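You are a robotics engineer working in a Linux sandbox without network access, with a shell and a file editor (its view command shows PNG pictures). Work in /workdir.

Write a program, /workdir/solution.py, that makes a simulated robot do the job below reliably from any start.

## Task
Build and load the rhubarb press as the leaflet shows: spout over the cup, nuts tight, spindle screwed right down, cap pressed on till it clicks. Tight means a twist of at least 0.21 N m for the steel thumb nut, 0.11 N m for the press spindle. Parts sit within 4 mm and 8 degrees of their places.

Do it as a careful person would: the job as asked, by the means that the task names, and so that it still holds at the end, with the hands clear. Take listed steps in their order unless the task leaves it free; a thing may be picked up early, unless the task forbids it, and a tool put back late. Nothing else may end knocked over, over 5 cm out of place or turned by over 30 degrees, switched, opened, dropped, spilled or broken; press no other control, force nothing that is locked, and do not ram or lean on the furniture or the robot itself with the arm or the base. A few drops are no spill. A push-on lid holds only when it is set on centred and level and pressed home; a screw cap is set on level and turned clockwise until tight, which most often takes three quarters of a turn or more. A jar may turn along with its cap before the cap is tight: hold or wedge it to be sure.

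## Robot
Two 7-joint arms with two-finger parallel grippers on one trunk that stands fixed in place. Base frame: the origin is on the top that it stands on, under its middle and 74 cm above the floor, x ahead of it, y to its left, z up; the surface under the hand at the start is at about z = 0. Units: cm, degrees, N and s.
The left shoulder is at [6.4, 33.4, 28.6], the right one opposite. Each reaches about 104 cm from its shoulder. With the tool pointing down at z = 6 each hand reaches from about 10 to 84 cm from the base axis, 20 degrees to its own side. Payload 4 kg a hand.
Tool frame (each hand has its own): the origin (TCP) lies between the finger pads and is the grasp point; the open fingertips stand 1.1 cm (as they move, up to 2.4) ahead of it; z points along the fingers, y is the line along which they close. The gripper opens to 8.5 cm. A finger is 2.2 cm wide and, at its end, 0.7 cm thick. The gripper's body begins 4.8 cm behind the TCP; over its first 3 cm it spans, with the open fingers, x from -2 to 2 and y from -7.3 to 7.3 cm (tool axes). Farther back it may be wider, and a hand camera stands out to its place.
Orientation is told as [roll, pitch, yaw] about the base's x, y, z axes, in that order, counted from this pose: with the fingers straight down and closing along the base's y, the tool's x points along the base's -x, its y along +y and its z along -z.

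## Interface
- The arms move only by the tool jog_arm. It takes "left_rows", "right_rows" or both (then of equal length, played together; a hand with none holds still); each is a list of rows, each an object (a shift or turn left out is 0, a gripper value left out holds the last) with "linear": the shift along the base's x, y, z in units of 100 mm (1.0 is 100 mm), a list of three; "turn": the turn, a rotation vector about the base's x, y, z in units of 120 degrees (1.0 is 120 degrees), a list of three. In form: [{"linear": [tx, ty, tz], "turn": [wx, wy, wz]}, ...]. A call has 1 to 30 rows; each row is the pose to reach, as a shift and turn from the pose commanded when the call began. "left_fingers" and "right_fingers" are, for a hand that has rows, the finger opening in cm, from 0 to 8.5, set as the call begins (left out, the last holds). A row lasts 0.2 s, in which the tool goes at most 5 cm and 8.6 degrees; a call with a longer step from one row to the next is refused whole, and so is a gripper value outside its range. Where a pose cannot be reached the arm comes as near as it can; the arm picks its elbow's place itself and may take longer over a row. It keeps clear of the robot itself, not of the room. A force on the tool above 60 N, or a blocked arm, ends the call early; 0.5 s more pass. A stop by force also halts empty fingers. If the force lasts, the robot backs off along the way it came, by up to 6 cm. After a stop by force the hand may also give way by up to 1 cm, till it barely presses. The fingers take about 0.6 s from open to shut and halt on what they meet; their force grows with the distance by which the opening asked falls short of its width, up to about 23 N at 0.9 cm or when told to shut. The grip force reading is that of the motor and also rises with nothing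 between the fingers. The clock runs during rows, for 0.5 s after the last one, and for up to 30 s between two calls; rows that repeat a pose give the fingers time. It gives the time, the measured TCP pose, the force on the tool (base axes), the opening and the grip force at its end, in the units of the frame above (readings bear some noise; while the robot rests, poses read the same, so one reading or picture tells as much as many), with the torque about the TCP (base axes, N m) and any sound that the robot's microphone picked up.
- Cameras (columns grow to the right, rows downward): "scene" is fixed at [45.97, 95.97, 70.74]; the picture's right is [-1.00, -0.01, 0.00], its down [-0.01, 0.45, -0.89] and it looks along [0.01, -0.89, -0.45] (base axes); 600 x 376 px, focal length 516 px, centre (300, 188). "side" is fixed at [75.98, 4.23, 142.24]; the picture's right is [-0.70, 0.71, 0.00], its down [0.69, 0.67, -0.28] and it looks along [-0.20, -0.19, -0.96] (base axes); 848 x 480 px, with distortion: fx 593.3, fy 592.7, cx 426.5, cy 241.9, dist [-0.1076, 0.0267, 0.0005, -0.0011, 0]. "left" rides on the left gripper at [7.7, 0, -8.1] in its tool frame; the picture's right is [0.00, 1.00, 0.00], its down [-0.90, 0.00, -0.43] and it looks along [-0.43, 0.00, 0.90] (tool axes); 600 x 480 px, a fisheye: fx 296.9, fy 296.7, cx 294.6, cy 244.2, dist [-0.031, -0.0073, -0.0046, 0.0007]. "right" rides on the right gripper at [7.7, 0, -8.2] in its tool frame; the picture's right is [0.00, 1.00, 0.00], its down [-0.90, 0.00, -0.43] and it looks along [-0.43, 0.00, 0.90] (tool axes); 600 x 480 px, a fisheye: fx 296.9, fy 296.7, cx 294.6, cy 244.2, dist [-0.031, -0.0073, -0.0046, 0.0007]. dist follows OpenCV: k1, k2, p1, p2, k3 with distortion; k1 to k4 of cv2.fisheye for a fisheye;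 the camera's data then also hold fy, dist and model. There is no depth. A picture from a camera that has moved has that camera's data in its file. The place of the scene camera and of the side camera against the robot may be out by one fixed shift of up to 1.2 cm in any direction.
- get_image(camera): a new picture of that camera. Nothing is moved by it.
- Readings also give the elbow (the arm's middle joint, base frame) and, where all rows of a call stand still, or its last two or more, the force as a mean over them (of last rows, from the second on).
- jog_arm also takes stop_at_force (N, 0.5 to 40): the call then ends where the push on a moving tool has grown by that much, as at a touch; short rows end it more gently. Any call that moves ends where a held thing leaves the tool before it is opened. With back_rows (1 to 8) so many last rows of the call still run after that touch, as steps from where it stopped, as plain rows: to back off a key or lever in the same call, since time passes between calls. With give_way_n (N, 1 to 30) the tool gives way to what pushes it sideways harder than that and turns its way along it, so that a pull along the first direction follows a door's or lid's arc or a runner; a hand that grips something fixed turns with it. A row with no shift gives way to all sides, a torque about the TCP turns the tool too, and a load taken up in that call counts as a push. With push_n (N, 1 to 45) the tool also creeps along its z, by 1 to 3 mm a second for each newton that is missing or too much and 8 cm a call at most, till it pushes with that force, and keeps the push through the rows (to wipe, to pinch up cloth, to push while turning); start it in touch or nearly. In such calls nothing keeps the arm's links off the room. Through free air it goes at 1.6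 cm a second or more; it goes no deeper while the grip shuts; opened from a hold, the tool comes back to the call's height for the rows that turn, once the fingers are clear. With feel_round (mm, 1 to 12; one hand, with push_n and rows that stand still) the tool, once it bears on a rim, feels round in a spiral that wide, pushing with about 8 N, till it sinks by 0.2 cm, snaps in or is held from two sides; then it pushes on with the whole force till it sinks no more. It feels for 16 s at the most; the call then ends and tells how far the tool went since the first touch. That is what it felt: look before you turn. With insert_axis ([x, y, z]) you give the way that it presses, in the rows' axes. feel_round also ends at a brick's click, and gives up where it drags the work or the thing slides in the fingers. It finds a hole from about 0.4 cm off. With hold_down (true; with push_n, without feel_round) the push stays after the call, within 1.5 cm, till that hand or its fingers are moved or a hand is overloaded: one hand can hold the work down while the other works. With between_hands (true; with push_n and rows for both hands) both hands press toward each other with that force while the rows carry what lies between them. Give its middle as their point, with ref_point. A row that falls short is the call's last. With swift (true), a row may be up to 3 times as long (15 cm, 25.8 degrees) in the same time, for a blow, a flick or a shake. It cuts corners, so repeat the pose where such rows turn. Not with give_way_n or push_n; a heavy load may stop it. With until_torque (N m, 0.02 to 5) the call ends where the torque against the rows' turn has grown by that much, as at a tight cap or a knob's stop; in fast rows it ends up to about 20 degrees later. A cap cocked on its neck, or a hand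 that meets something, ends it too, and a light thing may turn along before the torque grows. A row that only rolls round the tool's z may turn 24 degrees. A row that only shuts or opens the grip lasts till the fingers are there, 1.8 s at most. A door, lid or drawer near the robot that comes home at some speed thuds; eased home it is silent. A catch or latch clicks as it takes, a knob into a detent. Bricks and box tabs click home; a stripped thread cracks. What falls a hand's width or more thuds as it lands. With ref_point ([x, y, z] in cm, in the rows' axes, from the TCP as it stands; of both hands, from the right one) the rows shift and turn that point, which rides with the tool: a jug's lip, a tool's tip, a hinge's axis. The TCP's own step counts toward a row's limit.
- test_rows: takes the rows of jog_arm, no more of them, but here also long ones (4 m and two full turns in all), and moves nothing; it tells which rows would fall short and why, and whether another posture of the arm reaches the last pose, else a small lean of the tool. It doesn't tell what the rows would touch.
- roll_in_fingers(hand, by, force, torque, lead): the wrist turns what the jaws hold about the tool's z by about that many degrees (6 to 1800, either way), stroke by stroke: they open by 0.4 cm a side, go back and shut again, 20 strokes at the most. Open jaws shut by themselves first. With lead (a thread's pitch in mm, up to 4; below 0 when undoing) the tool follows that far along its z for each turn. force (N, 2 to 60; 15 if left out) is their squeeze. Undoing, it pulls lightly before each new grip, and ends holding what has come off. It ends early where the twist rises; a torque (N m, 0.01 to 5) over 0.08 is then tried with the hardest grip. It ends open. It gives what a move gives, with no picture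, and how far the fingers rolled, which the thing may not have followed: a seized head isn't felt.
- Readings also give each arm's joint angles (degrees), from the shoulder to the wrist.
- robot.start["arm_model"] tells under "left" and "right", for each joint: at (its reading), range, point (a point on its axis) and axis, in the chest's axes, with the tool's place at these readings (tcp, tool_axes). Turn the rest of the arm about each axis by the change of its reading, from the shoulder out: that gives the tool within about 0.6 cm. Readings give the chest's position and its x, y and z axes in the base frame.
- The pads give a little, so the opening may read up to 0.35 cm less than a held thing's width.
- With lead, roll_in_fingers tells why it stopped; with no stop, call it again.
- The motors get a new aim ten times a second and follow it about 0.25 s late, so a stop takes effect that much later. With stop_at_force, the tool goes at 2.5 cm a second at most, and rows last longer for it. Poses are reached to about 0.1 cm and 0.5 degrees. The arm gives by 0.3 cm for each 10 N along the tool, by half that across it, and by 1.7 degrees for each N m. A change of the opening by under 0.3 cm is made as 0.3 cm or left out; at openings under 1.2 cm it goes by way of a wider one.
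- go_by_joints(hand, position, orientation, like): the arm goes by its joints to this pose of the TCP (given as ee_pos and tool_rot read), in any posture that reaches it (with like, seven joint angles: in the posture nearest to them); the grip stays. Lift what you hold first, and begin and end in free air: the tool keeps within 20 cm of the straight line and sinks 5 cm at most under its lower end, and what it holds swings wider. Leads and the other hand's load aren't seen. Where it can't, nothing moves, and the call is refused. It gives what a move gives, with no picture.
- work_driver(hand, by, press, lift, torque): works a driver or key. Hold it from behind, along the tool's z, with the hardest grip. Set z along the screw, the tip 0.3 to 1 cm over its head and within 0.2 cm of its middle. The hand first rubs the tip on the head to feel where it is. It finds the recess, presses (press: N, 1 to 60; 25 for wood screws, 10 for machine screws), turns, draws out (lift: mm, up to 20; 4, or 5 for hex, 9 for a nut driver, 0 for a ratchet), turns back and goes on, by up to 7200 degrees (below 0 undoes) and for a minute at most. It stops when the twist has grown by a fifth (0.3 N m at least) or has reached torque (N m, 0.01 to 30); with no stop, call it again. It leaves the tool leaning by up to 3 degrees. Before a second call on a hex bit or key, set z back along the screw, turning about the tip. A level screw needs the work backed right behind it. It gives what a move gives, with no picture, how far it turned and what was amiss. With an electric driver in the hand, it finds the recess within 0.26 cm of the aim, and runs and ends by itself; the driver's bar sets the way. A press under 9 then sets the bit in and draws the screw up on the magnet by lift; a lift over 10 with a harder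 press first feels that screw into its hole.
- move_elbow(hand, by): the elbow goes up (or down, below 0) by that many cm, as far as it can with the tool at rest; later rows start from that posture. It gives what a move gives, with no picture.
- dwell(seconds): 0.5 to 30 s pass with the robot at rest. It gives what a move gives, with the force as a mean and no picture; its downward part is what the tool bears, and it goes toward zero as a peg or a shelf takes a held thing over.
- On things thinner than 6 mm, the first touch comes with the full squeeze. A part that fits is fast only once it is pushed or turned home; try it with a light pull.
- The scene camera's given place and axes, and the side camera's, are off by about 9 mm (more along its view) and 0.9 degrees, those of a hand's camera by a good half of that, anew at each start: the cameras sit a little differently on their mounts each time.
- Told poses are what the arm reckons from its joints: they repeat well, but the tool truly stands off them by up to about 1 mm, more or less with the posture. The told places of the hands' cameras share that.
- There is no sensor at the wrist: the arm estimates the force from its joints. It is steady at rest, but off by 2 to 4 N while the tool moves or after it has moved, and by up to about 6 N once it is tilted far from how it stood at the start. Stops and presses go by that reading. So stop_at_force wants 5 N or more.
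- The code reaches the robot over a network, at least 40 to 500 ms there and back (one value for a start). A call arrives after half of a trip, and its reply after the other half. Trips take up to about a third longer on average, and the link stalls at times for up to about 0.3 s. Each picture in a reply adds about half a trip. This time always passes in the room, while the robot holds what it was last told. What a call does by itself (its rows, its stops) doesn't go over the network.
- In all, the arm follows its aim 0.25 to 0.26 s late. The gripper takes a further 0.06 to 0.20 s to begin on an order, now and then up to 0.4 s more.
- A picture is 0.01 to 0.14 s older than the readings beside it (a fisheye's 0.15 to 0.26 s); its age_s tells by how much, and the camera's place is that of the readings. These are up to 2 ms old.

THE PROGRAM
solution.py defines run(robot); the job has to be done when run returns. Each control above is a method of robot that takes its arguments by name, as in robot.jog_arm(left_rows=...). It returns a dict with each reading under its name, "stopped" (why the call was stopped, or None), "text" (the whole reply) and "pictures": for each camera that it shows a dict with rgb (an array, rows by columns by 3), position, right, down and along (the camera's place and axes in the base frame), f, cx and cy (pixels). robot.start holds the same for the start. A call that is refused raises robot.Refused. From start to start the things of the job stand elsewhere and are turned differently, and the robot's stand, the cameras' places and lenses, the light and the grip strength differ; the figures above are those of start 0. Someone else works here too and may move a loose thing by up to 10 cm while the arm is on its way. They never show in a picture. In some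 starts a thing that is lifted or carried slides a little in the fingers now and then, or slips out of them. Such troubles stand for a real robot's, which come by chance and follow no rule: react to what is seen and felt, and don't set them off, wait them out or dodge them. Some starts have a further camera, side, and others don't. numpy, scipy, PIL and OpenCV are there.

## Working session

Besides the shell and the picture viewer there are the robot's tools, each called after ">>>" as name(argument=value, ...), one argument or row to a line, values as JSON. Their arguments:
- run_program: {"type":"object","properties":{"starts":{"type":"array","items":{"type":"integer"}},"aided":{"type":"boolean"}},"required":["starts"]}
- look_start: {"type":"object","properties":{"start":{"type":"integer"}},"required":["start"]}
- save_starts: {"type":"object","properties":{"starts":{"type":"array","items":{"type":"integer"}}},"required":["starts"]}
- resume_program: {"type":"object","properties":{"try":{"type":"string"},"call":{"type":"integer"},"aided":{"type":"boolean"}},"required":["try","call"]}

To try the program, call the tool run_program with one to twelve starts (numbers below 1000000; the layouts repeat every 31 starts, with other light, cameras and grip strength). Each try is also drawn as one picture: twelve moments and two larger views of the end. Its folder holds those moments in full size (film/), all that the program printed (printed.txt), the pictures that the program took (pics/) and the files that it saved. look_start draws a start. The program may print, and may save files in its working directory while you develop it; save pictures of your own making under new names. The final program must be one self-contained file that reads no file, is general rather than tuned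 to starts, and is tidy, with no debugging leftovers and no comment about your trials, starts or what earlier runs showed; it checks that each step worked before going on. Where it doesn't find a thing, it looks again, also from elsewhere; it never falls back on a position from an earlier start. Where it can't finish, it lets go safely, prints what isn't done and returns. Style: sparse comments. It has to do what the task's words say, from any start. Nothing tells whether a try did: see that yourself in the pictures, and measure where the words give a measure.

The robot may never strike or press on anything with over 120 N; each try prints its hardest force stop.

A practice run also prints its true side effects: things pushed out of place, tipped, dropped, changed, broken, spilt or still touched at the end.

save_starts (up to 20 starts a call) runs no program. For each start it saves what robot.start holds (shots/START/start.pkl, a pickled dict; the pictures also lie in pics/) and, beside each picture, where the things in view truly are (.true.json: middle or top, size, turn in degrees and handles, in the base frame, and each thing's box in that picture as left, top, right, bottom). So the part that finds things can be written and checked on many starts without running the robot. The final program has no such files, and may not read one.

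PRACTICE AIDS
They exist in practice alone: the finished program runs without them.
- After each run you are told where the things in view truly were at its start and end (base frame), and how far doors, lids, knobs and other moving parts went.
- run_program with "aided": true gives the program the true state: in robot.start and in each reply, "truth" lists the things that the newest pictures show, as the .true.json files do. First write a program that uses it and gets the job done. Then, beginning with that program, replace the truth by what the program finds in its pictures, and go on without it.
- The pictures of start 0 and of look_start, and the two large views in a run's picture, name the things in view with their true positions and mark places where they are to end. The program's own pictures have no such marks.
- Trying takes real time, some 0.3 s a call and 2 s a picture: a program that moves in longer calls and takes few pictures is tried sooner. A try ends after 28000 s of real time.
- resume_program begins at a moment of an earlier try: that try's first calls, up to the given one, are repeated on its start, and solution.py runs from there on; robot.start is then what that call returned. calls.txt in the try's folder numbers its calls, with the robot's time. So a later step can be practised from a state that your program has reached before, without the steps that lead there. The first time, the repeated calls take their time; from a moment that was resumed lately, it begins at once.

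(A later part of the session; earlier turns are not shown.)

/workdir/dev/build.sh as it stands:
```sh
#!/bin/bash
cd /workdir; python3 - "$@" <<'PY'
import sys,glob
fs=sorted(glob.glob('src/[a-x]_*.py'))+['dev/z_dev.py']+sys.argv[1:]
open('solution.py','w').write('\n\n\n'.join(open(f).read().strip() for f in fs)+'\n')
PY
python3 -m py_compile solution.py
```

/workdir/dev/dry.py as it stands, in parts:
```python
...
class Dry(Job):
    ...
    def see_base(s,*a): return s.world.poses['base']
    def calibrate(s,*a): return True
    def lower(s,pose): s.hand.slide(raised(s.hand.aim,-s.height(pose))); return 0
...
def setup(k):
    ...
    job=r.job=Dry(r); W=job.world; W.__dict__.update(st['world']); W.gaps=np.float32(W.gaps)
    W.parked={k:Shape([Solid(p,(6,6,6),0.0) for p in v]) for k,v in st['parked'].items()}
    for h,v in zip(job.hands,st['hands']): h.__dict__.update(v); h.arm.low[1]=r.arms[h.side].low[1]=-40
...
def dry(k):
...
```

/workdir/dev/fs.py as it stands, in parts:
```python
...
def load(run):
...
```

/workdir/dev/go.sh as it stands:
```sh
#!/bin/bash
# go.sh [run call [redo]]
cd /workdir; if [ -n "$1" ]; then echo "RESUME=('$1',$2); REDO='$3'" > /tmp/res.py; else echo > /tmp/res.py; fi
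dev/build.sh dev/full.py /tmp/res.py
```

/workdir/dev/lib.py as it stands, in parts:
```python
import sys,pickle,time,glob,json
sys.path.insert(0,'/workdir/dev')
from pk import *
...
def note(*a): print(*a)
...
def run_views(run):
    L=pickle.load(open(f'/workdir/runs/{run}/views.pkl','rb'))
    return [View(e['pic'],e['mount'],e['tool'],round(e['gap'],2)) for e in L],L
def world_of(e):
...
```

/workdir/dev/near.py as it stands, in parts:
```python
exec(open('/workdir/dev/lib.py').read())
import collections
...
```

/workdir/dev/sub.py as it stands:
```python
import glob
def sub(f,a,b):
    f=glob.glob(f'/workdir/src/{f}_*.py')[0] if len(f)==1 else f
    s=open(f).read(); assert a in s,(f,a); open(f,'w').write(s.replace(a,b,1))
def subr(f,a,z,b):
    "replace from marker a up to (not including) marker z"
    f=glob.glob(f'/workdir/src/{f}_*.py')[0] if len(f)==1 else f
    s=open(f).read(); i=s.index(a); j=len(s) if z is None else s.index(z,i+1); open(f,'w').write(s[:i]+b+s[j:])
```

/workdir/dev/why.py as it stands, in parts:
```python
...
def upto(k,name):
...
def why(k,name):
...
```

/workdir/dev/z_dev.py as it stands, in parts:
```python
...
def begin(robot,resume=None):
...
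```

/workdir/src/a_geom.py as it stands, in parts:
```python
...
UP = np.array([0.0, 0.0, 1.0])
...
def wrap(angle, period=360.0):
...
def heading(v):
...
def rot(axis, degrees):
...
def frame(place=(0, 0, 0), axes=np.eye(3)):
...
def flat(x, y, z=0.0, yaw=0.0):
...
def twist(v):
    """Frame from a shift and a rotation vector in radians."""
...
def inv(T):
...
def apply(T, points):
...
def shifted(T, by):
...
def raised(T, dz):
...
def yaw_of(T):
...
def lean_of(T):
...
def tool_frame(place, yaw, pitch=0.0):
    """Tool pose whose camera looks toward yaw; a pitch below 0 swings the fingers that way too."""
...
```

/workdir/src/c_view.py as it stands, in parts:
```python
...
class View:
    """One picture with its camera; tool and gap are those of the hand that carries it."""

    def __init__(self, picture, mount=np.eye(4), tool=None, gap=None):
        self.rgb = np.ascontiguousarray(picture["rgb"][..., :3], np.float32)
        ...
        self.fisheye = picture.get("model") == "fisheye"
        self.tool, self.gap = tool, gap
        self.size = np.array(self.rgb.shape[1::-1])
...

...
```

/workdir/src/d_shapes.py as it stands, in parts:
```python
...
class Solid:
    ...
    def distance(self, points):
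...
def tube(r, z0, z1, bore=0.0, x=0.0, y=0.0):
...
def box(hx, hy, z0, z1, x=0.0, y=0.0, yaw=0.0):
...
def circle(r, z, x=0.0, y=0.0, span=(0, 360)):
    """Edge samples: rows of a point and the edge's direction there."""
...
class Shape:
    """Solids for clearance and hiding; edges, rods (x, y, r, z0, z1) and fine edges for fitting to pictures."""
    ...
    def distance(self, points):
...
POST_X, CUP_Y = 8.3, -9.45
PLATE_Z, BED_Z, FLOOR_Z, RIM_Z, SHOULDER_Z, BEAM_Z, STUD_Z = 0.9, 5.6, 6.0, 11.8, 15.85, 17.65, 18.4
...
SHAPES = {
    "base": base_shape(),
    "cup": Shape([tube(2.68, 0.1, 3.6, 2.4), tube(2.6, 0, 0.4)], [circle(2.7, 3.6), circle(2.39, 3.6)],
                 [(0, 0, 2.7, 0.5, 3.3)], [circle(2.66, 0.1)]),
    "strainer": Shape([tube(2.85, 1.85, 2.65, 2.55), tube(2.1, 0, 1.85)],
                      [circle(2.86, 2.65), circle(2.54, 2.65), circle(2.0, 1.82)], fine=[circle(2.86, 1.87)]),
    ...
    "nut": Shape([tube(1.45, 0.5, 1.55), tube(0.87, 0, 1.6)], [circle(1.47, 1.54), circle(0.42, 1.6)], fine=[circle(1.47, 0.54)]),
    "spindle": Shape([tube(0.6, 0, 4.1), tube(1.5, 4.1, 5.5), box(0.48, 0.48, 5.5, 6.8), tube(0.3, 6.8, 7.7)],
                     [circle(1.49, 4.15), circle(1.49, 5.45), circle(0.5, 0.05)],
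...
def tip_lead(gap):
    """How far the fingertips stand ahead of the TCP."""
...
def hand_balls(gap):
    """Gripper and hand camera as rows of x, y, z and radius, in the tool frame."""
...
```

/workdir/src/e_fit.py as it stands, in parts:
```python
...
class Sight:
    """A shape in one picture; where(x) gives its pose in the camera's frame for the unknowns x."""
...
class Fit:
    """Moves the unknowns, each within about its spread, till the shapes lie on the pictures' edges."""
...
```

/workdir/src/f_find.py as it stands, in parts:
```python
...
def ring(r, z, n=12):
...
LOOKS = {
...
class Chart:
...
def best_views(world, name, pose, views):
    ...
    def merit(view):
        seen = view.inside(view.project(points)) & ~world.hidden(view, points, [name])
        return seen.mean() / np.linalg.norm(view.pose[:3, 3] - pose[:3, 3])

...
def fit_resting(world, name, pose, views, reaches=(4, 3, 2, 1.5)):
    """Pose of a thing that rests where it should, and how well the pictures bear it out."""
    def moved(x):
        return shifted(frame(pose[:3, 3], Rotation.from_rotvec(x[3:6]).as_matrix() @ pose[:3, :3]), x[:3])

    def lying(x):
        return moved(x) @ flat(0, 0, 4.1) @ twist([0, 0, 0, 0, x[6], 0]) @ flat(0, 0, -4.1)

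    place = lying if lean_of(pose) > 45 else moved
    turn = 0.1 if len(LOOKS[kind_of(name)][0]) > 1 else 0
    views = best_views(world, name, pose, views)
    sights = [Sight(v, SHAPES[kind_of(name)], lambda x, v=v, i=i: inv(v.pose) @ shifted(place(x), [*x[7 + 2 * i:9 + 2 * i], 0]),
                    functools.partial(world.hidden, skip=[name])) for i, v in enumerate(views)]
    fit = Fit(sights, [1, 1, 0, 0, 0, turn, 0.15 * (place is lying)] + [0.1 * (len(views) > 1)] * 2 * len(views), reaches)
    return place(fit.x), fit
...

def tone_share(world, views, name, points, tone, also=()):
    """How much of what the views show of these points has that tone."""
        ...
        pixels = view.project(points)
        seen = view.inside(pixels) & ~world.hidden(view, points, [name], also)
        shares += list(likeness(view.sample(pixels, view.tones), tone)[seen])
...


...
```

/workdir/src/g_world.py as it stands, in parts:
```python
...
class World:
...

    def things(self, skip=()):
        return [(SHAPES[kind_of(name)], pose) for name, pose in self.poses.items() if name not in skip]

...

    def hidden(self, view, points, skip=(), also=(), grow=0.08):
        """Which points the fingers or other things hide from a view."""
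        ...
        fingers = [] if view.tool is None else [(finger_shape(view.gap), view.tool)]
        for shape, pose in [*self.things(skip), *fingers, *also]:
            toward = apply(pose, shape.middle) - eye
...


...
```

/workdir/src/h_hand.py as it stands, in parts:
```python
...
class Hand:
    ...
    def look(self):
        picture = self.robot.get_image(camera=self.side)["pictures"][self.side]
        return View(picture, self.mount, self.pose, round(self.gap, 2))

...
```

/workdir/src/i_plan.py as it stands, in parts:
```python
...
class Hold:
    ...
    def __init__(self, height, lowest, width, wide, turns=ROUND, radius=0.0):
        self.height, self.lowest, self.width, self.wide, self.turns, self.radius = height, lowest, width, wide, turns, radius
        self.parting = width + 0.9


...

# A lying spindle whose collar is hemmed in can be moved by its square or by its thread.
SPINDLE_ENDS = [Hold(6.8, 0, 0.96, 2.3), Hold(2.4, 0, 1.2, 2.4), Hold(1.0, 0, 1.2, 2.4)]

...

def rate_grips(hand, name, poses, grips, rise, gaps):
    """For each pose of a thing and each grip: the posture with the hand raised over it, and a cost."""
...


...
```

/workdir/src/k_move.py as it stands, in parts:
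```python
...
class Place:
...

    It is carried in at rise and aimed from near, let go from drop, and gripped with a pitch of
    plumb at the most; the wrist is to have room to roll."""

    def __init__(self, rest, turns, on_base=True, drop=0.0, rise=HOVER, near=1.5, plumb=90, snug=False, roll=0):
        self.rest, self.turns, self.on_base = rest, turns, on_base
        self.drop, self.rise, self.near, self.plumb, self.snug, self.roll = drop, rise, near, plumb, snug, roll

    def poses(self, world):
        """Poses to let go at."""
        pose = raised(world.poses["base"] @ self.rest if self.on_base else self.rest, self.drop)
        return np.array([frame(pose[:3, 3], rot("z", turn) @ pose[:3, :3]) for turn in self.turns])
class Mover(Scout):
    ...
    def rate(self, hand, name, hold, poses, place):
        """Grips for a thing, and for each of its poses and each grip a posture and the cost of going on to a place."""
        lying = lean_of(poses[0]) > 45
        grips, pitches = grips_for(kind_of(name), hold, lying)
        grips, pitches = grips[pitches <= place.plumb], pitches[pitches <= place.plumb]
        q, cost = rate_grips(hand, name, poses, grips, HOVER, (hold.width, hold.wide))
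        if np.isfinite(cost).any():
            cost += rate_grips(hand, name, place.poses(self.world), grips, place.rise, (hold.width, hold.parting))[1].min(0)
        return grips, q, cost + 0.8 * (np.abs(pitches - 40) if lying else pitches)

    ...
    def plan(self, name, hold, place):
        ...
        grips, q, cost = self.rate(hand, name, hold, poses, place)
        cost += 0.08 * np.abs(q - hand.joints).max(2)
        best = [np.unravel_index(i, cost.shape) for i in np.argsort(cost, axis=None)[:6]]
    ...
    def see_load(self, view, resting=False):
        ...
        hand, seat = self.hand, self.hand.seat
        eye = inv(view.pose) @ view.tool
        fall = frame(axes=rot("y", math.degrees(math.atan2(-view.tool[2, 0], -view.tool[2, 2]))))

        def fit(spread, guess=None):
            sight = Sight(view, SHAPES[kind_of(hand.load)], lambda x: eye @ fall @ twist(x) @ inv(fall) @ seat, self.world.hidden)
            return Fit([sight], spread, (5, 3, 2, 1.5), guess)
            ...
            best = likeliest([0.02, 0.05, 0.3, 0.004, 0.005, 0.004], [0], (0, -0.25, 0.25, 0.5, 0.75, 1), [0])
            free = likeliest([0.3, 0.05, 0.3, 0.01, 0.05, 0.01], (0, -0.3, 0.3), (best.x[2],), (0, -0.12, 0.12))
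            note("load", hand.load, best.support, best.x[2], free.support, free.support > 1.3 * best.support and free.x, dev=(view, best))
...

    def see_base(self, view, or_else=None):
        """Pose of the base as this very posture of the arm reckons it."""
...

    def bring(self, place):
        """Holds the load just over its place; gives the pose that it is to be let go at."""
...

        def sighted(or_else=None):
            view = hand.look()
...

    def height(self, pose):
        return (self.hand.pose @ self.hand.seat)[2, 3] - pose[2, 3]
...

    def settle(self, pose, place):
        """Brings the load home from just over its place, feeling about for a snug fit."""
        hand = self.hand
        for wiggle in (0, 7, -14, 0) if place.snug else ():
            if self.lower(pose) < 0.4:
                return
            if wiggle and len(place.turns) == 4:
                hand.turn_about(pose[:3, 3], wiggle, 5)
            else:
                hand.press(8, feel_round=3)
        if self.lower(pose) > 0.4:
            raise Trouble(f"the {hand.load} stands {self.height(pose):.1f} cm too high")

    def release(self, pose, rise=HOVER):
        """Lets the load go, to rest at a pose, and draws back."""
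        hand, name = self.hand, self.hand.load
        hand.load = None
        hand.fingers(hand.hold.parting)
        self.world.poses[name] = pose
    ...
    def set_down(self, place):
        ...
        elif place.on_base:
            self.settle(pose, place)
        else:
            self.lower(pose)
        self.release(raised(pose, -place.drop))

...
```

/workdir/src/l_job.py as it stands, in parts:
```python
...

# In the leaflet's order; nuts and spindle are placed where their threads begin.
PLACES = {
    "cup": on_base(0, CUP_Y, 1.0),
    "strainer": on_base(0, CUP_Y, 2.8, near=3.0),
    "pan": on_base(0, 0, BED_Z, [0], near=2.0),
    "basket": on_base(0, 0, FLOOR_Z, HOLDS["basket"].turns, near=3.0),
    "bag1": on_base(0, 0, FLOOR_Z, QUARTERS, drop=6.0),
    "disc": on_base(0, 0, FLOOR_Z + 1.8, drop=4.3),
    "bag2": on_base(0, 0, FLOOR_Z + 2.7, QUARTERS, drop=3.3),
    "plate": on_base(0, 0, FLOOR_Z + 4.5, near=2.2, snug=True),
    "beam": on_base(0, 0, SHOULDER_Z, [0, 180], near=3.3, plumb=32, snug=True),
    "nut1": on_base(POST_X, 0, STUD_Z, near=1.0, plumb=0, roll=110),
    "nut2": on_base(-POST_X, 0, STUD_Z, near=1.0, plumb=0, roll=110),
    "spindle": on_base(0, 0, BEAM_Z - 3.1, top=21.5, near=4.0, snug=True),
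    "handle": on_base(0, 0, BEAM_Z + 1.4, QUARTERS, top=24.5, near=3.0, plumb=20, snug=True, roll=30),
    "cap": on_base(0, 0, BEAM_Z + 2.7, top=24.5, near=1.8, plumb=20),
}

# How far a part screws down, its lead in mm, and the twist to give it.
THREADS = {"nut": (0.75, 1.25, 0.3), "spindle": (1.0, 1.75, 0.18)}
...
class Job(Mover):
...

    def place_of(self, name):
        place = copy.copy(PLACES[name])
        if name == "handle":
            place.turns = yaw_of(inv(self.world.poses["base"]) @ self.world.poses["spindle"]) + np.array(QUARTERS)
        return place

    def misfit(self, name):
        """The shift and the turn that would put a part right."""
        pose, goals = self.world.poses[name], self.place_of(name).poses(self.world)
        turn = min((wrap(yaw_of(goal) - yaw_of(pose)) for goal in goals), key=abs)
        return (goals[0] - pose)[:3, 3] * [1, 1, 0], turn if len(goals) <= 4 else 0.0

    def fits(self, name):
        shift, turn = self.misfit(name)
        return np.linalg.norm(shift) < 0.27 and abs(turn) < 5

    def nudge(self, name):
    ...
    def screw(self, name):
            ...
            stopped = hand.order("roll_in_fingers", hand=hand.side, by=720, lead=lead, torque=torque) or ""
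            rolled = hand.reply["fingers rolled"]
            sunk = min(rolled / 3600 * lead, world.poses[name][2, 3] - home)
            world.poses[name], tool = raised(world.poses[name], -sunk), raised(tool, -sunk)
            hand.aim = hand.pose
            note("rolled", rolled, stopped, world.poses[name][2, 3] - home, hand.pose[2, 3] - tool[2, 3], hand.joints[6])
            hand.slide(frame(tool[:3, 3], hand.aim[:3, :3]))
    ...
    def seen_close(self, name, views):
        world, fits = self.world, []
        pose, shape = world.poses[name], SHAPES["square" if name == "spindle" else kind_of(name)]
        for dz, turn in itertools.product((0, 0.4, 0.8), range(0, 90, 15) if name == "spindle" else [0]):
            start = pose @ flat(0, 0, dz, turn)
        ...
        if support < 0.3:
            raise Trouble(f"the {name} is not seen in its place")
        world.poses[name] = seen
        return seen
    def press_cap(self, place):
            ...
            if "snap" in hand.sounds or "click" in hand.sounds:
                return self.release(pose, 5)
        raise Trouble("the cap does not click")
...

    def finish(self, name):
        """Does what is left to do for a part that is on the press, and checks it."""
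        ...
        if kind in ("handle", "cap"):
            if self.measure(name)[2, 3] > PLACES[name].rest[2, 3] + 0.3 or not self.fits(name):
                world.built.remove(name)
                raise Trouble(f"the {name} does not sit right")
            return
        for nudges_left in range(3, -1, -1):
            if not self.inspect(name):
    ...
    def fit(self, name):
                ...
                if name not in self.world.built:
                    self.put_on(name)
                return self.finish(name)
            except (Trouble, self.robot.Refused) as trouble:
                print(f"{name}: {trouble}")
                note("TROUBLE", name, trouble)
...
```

```bash
cd /workdir && python3 - <<'E'
import pickle,glob
for f in glob.glob('/workdir/runs/*_start4/views.pkl')+glob.glob('/workdir/runs/*_start35/views.pkl'):
    L=pickle.load(open(f,'rb')); print(f,[(t['tilt'],t['centre']) for e in L for t in (e.get('truth') or ()) if t['name']=='press spindle'][::8])
E
cat > /tmp/e.py <<'E'
import sys; sys.path.insert(0,'/workdir/dev')
from sub import *
subr('d','    "spindle": Shape(','    "square"','''    "spindle": Shape([tube(0.58, 0.15, 4.1), tube(0.47, 0, 0.15), tube(1.46, 4.1, 5.5), box(0.48, 0.48, 5.5, 6.8), tube(0.3, 6.8, 7.55)],
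                     [circle(1.47, 4.12), circle(1.47, 5.48), circle(0.48, 0)],
                     [(0, 0, 0.57, 0.2, 4.0), (0, 0, 1.48, 4.1, 5.5), (0, 0, 0.3, 6.8, 7.55)], [circle(0.3, 7.55), circle(0.185, 7.7)]),
''')
sub('d','Shape([tube(2.85, 1.85, 2.65, 2.55), tube(2.1, 0, 1.85)],','Shape([tube(2.85, 1.85, 2.65, 2.55), tube(2.1, 0, 1.85), tube(2.6, 1.7, 1.85, 2.05)],')
# resting fit without free tilt
subr('f','    def moved(x):','def calibrate(','''    def moved(x):
        return frame(pose[:3, 3] + [*x[:2], 0], rot("z", math.degrees(x[2])) @ pose[:3, :3])

    turn = 0.1 if len(LOOKS[kind_of(name)][0]) > 1 else 0
    views = best_views(world, name, pose, views)
    sights = [Sight(v, SHAPES[kind_of(name)], lambda x, v=v, i=i: inv(v.pose) @ shifted(moved(x), [*x[3 + 2 * i:5 + 2 * i], 0]),
                    functools.partial(world.hidden, skip=[name])) for i, v in enumerate(views)]
    fit = Fit(sights, [1, 1, turn] + [0.1 * (len(views) > 1)] * 2 * len(views), reaches)
    return moved(fit.x), fit


''')
# views know the load
sub('c','''    """One picture with its camera; tool and gap are those of the hand that carries it."""

    def __init__(self, picture, mount=np.eye(4), tool=None, gap=None):''','''    """One picture with its camera; tool, gap and load are those of the hand that carries it."""

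    def __init__(self, picture, mount=np.eye(4), tool=None, gap=None, load=()):''')
sub('c','self.tool, self.gap = tool, gap','self.tool, self.gap, self.load = tool, gap, dict(load)')
sub('h','return View(picture, self.mount, self.pose, round(self.gap, 2))','return View(picture, self.mount, self.pose, round(self.gap, 2), {self.load: self.pose @ self.seat} if self.load else {})')
sub('g','''    def things(self, skip=()):
        return [(SHAPES[kind_of(name)], pose) for name, pose in self.poses.items() if name not in skip]''','''    def things(self, skip=(), also=()):
        return [(SHAPES[kind_of(name)], pose) for name, pose in [*self.poses.items(), *also] if name not in skip]''')
sub('g','def hidden(self, view, points, skip=(), also=(), grow=0.08):','def hidden(self, view, points, skip=(), grow=0.08):')
sub('g','for shape, pose in [*self.things(skip), *fingers, *also]:','for shape, pose in self.things(skip, view.load.items()) + fingers:')
sub('f','def tone_share(world, views, name, points, tone, also=()):','def tone_share(world, views, name, points, tone):')
sub('f','world.hidden(view, points, [name], also)','world.hidden(view, points, [name])')
sub('k','''inv(fall) @ seat, self.world.hidden)''','''inv(fall) @ seat, hidden)''')
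sub('k','''        eye = inv(view.pose) @ view.tool
''','''        eye, hidden = inv(view.pose) @ view.tool, functools.partial(self.world.hidden, skip=[hand.load])
''')
subr('k','    def see_base(','    def bring(','''    def see_base(self, view):
        """Pose of the base as this very posture of the arm reckons it."""
        world = self.world
        pose = world.poses["base"]
        sight = Sight(view, SHAPES["base"], lambda x: inv(view.pose) @ pose @ twist(x), functools.partial(world.hidden, skip=["base"]))
        fit = Fit([sight], [0.5, 0.5, 0.03, 0.0005, 0.0005, 0.05], (8, 5, 3, 2, 1.5))
        note("anchor", fit.support, sight.share, fit.x, dev=(view, fit))
        if sight.share < 0.12:
            return pose
        if fit.support < 0.4:
            self.astray["base"] = pose
            raise Trouble("the base is not where it was")
        seen = pose @ twist(fit.x)
        world.put("base", flat(*seen[:2, 3], 0, yaw_of(seen)))
        return seen

''')
subr('k','        def sighted(','    def height(','''        def sighted():
            view = hand.look()
            if not self.see_load(view):
                raise Trouble(f"the {name} is not seen in the fingers")
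            return view

        pose = self.see_base(sighted()) @ relative
        over = raised(pose @ inv(hand.seat), place.near)
        hand.shift(raised(over, hand.aim[2, 3] - over[2, 3]))
        if over[2, 3] < hand.aim[2, 3] - 4 and hand.slide(raised(over, 3)) or hand.slide(over, stop_at_force=10):
            raise Trouble(f"the {name} met something on its way down")
        sighted()
        hand.shift(raised(pose @ inv(hand.seat), place.near))
        return pose

''')
subr('k','    def settle(','    def release(','''    def settle(self, pose, place):
        """Brings the load home from just over its place; where it stands up, taps round about."""
        hand, over = self.hand, self.hand.aim
        for offset in np.vstack([ring(0.2 * k, 0, max(6 * k, 1)) for k in range(place.rings + 1)]):
            if offset.any():
                hand.slide(raised(hand.aim, over[2, 3] - hand.aim[2, 3]), 0.5)
                hand.shift(shifted(over, offset))
            if self.lower(pose) < 0.4:
                return
            hand.press(8)
            for wiggle in (6, -12) if place.keyed else ():
                if self.height(pose) > 0.4:
                    hand.turn_about(pose[:3, 3], wiggle, 5)
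            if self.lower(pose) < 0.4:
                return
        raise Trouble(f"the {hand.load} stands {self.height(pose):.1f} cm too high")

''')
sub('k','''            self.settle(pose, place)
        else:''','''            self.settle(pose, place)
            if hand.load == "spindle" and not (self.see_load(hand.look()) and lean_of(hand.pose @ hand.seat) < 12):
                raise Trouble("the spindle has turned in the fingers")
        else:''')
subr('k','    It is carried in at rise','    def poses(','''    It is carried in at rise and aimed from near, let go from drop, and gripped with a pitch of
    plumb at the most; the wrist is to have room to roll. It goes on or into its host, keyed to
    it or not, and the way in is sought in so many rings."""

    def __init__(self, rest, turns, on_base=True, drop=0.0, rise=HOVER, near=1.5, plumb=90, roll=0, host=None, keyed=False, rings=1):
        self.rest, self.turns, self.on_base = rest, turns, on_base
        self.drop, self.rise, self.near, self.plumb, self.roll = drop, rise, near, plumb, roll
        self.host, self.keyed, self.rings = host, keyed, rings

''')
subr('l','PLACES = {','# How far','''PLACES = {
    "cup": on_base(0, CUP_Y, 1.0),
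    "strainer": on_base(0, CUP_Y, 2.8, near=2.4, host="cup"),
    "pan": on_base(0, 0, BED_Z, [0], near=2.0),
    "basket": on_base(0, 0, FLOOR_Z, HOLDS["basket"].turns, near=3.0),
    "bag1": on_base(0, 0, FLOOR_Z, QUARTERS, drop=6.0),
    "disc": on_base(0, 0, FLOOR_Z + 1.8, drop=4.3),
    "bag2": on_base(0, 0, FLOOR_Z + 2.7, QUARTERS, drop=3.3),
    "plate": on_base(0, 0, FLOOR_Z + 4.5, near=2.2, host="basket"),
    "beam": on_base(0, 0, SHOULDER_Z, [0, 180], near=3.3, plumb=32),
    "nut1": on_base(POST_X, 0, STUD_Z, near=1.0, plumb=0, roll=110),
    "nut2": on_base(-POST_X, 0, STUD_Z, near=1.0, plumb=0, roll=110),
    "spindle": on_base(0, 0, BEAM_Z - 3.1, top=21.5, near=4.0, host="beam", rings=2),
    "handle": on_base(0, 0, BEAM_Z + 1.4, QUARTERS, top=24.5, near=3.0, plumb=20, roll=30, host="beam", keyed=True),
    "cap": on_base(0, 0, BEAM_Z + 2.85, top=24.5, near=1.6, plumb=20, host="beam"),
}

''')
sub('l',"nuts and spindle are placed where their threads begin.","nuts, spindle and cap are placed where their threads or snap begin.")
sub('l','return self.release(pose, 5)','return self.release(raised(pose, -0.15), 5)')
sub('l','if self.measure(name)[2, 3] > PLACES[name].rest[2, 3] + 0.3 or','if self.measure(name)[2, 3] > PLACES[name].rest[2, 3] + 0.25 or')
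subr('l','    def place_of(','    def fits(','''    def place_of(self, name):
        """A part's place, given how the parts before it have come to lie."""
        place, back = copy.copy(PLACES[name]), inv(self.world.poses["base"])
        if place.host:
            place.rest = flat(*(back @ self.world.poses[place.host])[:2, 3], place.rest[2, 3])
        if place.keyed:
            place.turns = yaw_of(back @ self.world.poses["spindle"]) + np.array(QUARTERS)
        return place

    def misfit(self, name):
        """The shift and the turn that would put a part right."""
        pose, goals = self.world.poses[name], self.place_of(name).poses(self.world)
        turn = min((wrap(yaw_of(goal) - yaw_of(pose)) for goal in goals), key=abs)
        return (self.world.poses["base"] @ PLACES[name].rest - pose)[:3, 3] * [1, 1, 0], turn if len(goals) <= 4 else 0.0

''')
# grips for a lying spindle
subr('i','# A lying spindle whose','def rate_grips(','''# A lying spindle whose collar is hemmed in can be moved by its square, by its thread or end to end.
SPARE_HOLDS = [Hold(6.8, 0.5, 0.96, 2.3), Hold(2.4, 0.12, 1.2, 2.4), Hold(0.8, 0.12, 1.2, 2.4), Hold(3.85, 0.1, 7.7, 8.5)]


def lying_grips(hold):
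    """Tool poses in the lying spindle's frame, and what they cost; the camera is best placed behind the pin."""
    if hold.width > 7:
        return [(tool_frame((0, 0, hold.height), 0, -90) @ flat(0, 0, 0.35 - tip_lead(hold.width), roll), 50) for roll in (90, -90)]
    grips, height = [], apply(LYING, UP * hold.height)[2]
    for yaw, sign in ((0, -1), (180, 1)):
        for pitch in range(66 if hold in SPARE_HOLDS else 24, 106, 6):
            depth = min(deepest(height - hold.lowest, pitch - lean_of(LYING)), 0.8) if hold in SPARE_HOLDS else 0.8
            if depth > 0.25:
                tool = tool_frame((0, 0, hold.height), yaw, sign * pitch) @ flat(0, 0, depth - tip_lead(hold.width))
                grips.append((tool, 0.8 * abs(pitch - 42) + 25 * (yaw == 0)))
    return grips


def deepest(room, pitch):
    """How far the fingertips may reach past a grip that has so much room under it."""
    return (room - 0.8 * abs(math.sin(math.radians(pitch)))) / math.cos(math.radians(pitch))


def standing_grips(kind, hold, plumb):
    """Tool poses in a thing's frame, and what they cost."""
    grips = []
    for pitch in PITCHES:
        depth = min(deepest(hold.height - hold.lowest, pitch), 0.42 if kind == "bag" else 1.6)  # a bag let go from a deep grip tumbles
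        if depth > 0.1 and abs(pitch) <= plumb:
            for around in range(-135, 136, 15) if kind == "pan" else [90] if kind == "basket" else [0]:
                for yaw in (0, 180) if hold.radius else [0]:
                    tool = tool_frame((0, hold.radius, hold.height), yaw, pitch) @ flat(0, 0, depth - tip_lead(hold.width))
                    grips.append((flat(0, 0, 0, around) @ tool, 0.8 * abs(pitch)))
    return grips


''')
sub('i','self.parting = width + 0.9','self.parting = min(width + 0.9, 8.5)')
sub('k','''        lying = lean_of(poses[0]) > 45
        grips, pitches = grips_for(kind_of(name), hold, lying)
        grips, pitches = grips[pitches <= place.plumb], pitches[pitches <= place.plumb]
''','''        choice = lying_grips(hold) if lean_of(poses[0]) > 45 else standing_grips(kind_of(name), hold, place.plumb)
        grips, prices = map(np.array, zip(*choice))
''')
sub('k','return grips, q, cost + 0.8 * (np.abs(pitches - 40) if lying else pitches)','return grips, q, cost + prices')
sub('k','SPINDLE_ENDS','SPARE_HOLDS')
sub('k','cost += 0.08 * np.abs(q - hand.joints).max(2)','cost += 0.08 * np.abs(q - hand.joints).max(2)')
sub('dev/lib.py',"return [View(e['pic'],e['mount'],e['tool'],round(e['gap'],2)) for e in L],L","return [View(e['pic'],e['mount'],e['tool'],round(e['gap'],2),{e['load']:e['tool']@e['seat']} if e['load'] else {}) for e in L],L")
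E
python3 /tmp/e.py; cat > /tmp/w.py <<'E'
exec(open('/workdir/dev/lib.py').read())
for h in (HOLDS['spindle'],*SPARE_HOLDS):
    for g,c in lying_grips(h):
        T=LYING@g; 
        if c<3 or 25<c<28 or c==50 or 19<c<20: print(h.height,round(c),'toolz',T[:3,2],'toolx',T[:3,0],'cam',apply(g,[7.7,0,-8.1]))
E
python3 /tmp/w.py
```

```text
/workdir/runs/029_start4/views.pkl [(94, [28.1, 30.2, 1.5]), (94, [28.1, 30.2, 1.5]), (94, [28.1, 30.2, 1.5]), (94, [28.1, 30.2, 1.5]), (94, [28.1, 30.2, 1.5])]
/workdir/runs/030_start4/views.pkl [(94, [28.1, 30.2, 1.5]), (94, [28.1, 30.2, 1.5]), (94, [28.1, 30.2, 1.5]), (94, [28.1, 30.2, 1.5]), (94, [28.1, 30.2, 1.5]), (94, [28.1, 30.2, 1.5]), (94, [28.1, 30.2, 1.5]), (94, [28.1, 30.2, 1.5]), (94, [28.1, 30.2, 1.5])]
/workdir/runs/019_start4/views.pkl [(94, [28.1, 30.2, 1.5]), (94, [28.1, 30.2, 1.5]), (94, [28.1, 30.2, 1.5]), (94, [28.1, 30.2, 1.5]), (94, [28.1, 30.2, 1.5]), (94, [28.1, 30.2, 1.5]), (94, [28.1, 30.2, 1.5]), (94, [28.1, 30.2, 1.5]), (94, [28.1, 30.2, 1.5])]
4.8 0 toolz [-0.58 -0.   -0.82] toolx [ 0.82 -0.   -0.58] cam [-0.72  0.   17.11]
4.8 19 toolz [-0.2  -0.   -0.98] toolx [ 0.98 -0.   -0.2 ] cam [-5.66  0.   15.75]
6.8 19 toolz [-0.2  -0.   -0.98] toolx [ 0.98 -0.   -0.2 ] cam [-5.73  0.   17.78]
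2.4 19 toolz [-0.2  -0.   -0.98] toolx [ 0.98 -0.   -0.2 ] cam [-5.73  0.   13.38]
0.8 19 toolz [-0.2  -0.   -0.98] toolx [ 0.98 -0.   -0.2 ] cam [-6.03  0.   11.91]
3.85 50 toolz [ 0.22  0.   -0.98] toolx [-0.  1. -0.] cam [-9.14  7.7   3.85]
3.85 50 toolz [ 0.22  0.   -0.98] toolx [-0. -1. -0.] cam [-9.14 -7.7   3.85]
```

```bash
cd /workdir && cat > /tmp/e.py <<'E'
import sys; sys.path.insert(0,'/workdir/dev')
from sub import *
sub('k','''fall = frame(axes=rot("y", math.degrees(math.atan2(-view.tool[2, 0], -view.tool[2, 2]))))''','''fall = frame(UP * (tip_lead(view.gap) - 0.7), rot("y", math.degrees(math.atan2(-view.tool[2, 0], -view.tool[2, 2]))))''')
sub('k','(best.x[2],), (0, -0.12, 0.12))','(best.x[2],), (0, -0.12, 0.12, -0.27, 0.27))')
sub('l','''            rolled = hand.reply["fingers rolled"]
''','''            hand.aim, rolled = hand.pose, hand.reply["fingers rolled"]
            if "nothing" in stopped:
                raise Trouble(f"the fingers find no {name} to turn")
''')
sub('l','''            hand.aim = hand.pose
            note("rolled"''','''            note("rolled"''')
sub('l','''            raise Trouble(f"the {name} is not seen in its place")
''','''            self.give_up_for_lost(name)
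''')
sub('l','''                world.built.remove(name)
                self.astray[name] = world.poses.pop(name)
                raise Trouble(f"the {name} is not on the press")
''','''                self.give_up_for_lost(name)
''')
sub('l','''    def finish(self, name):''','''    def give_up_for_lost(self, name):
        self.world.built.remove(name)
        self.astray[name] = self.world.poses.pop(name)
        raise Trouble(f"the {name} is not on the press")

    def finish(self, name):''')
sub('l','''                    self.put_on(name)
''','''                    self.put_on(name)
                elif kind_of(name) in THREADS:
                    self.measure(name)
''')
sub('l','itertools.product((0, 0.4, 0.8), range','itertools.product((-0.4, 0, 0.4, 0.8), range')
E
python3 /tmp/e.py; export OMP_NUM_THREADS=1 OPENBLAS_NUM_THREADS=1; (python3 dev/dry.py 27 7 8 12 4 & python3 dev/dry.py 16 18 21 26 22 23; wait); dev/go.sh
```

```text
16 r d46 8s | spindle>r6.8
18 r d44 7s | spindle>r6.8
21 r d43 9s | nut2>r1.05; spindle>r6.8
26 r d46 7s | 
27 r d43 36s | TROUBLE spindle no hand can get hold of the spindle; TROUBLE handle no hand can get hold of the handle
22 r d44 7s | 
7 r d39 8s | spindle>r6.8; handle>r0.7
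23 r d38 7s | 
8 r d40 11s | beam>r1.0; spindle>r6.8
12 r d31 9s | nut2>r1.05; spindle>r6.8
4 l d41 8s | cap>l0.9
```

```bash
cd /workdir && cat > /tmp/w.py <<'E'
exec(open('/workdir/dev/why.py').read())
job=upto(27,'spindle'); W=job.world; pose=W.poses['spindle']; pose=W.poses['spindle']=flat(*apply(pose,[0,0,4.7])[:2],0,heading(pose[:3,2]))@LYING; h=job.main
for hold in SPARE_HOLDS:
    grips=np.array([g for g,_ in lying_grips(hold)]); tools=pose@grips
    balls=np.vstack([hand_balls(hold.wide),hand_balls(hold.width)]); pts=carry(tools,balls[:,:3])
    floor=(pts[...,2]-balls[:,3]).min(1); room=np.min([W.clearance(pts+UP*dz,balls[:,3],['spindle'],sunk=9,most=2) for dz in range(7)],0)
    q,c=h.postures(tools,balls)
    own=np.array([(SHAPES['spindle'].distance(apply(g,balls[balls[:,3]>.5,:3]))-balls[balls[:,3]>.5,3]).min() for g in grips])
    print(hold.height,'floor',floor,'room',room,'own',own.min().round(2),'post',np.isfinite(c)*1)
E
python3 /tmp/w.py
```

```text
6.8 floor [1.14 1.21 1.28 1.2  1.13 1.07 1.01 1.14 1.21 1.28 1.2  1.13 1.07 1.01] room [-0.15 -0.15 -0.15 -0.16 -0.16 -0.16 -0.35 -0.15 -0.15 -0.15 -0.16 -0.16 -0.16 -0.35] own 1.21 post [1 1 1 1 1 1 1 1 1 1 1 1 1 1]
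2.4 floor [0.18 0.25 0.32 0.24 0.17 0.15 0.14 0.18 0.25 0.32 0.24 0.17 0.15 0.14] room [-0.5  -0.5  -0.49 -0.45 -0.37 -0.32 -0.27 -0.5  -0.5  -0.49 -0.45 -0.37 -0.32 -0.27] own 0.84 post [1 1 1 1 1 1 1 1 1 1 1 1 1 1]
0.8 floor [0.15 0.15 0.15 0.15 0.15 0.15 0.14 0.15 0.15 0.15 0.15 0.15 0.15 0.14] room [-0.51 -0.52 -0.47 -0.13  0.3   0.59  0.63 -0.51 -0.52 -0.47 -0.13  0.3   0.59  0.63] own 1.22 post [1 1 1 1 1 1 1 1 1 1 1 1 1 1]
3.85 floor [0.18 0.18] room [1.43 1.43] own 2.75 post [1 1]
```

```bash
cd /workdir && python3 - <<'E'
import sys; sys.path.insert(0,'/workdir/dev')
from sub import *
sub('dev/dry.py',"    W.parked={k:Shape(","    p=W.poses.get('spindle')\n    if p is not None and lean_of(p)>45: W.poses['spindle']=flat(*apply(p,[0,0,4.7])[:2],0,heading(p[:3,2]))@LYING\n    W.parked={k:Shape(")
E
python3 dev/dry.py 27
```

```text
27 r d43 10s | spindle>r3.85; handle>l0.7
```

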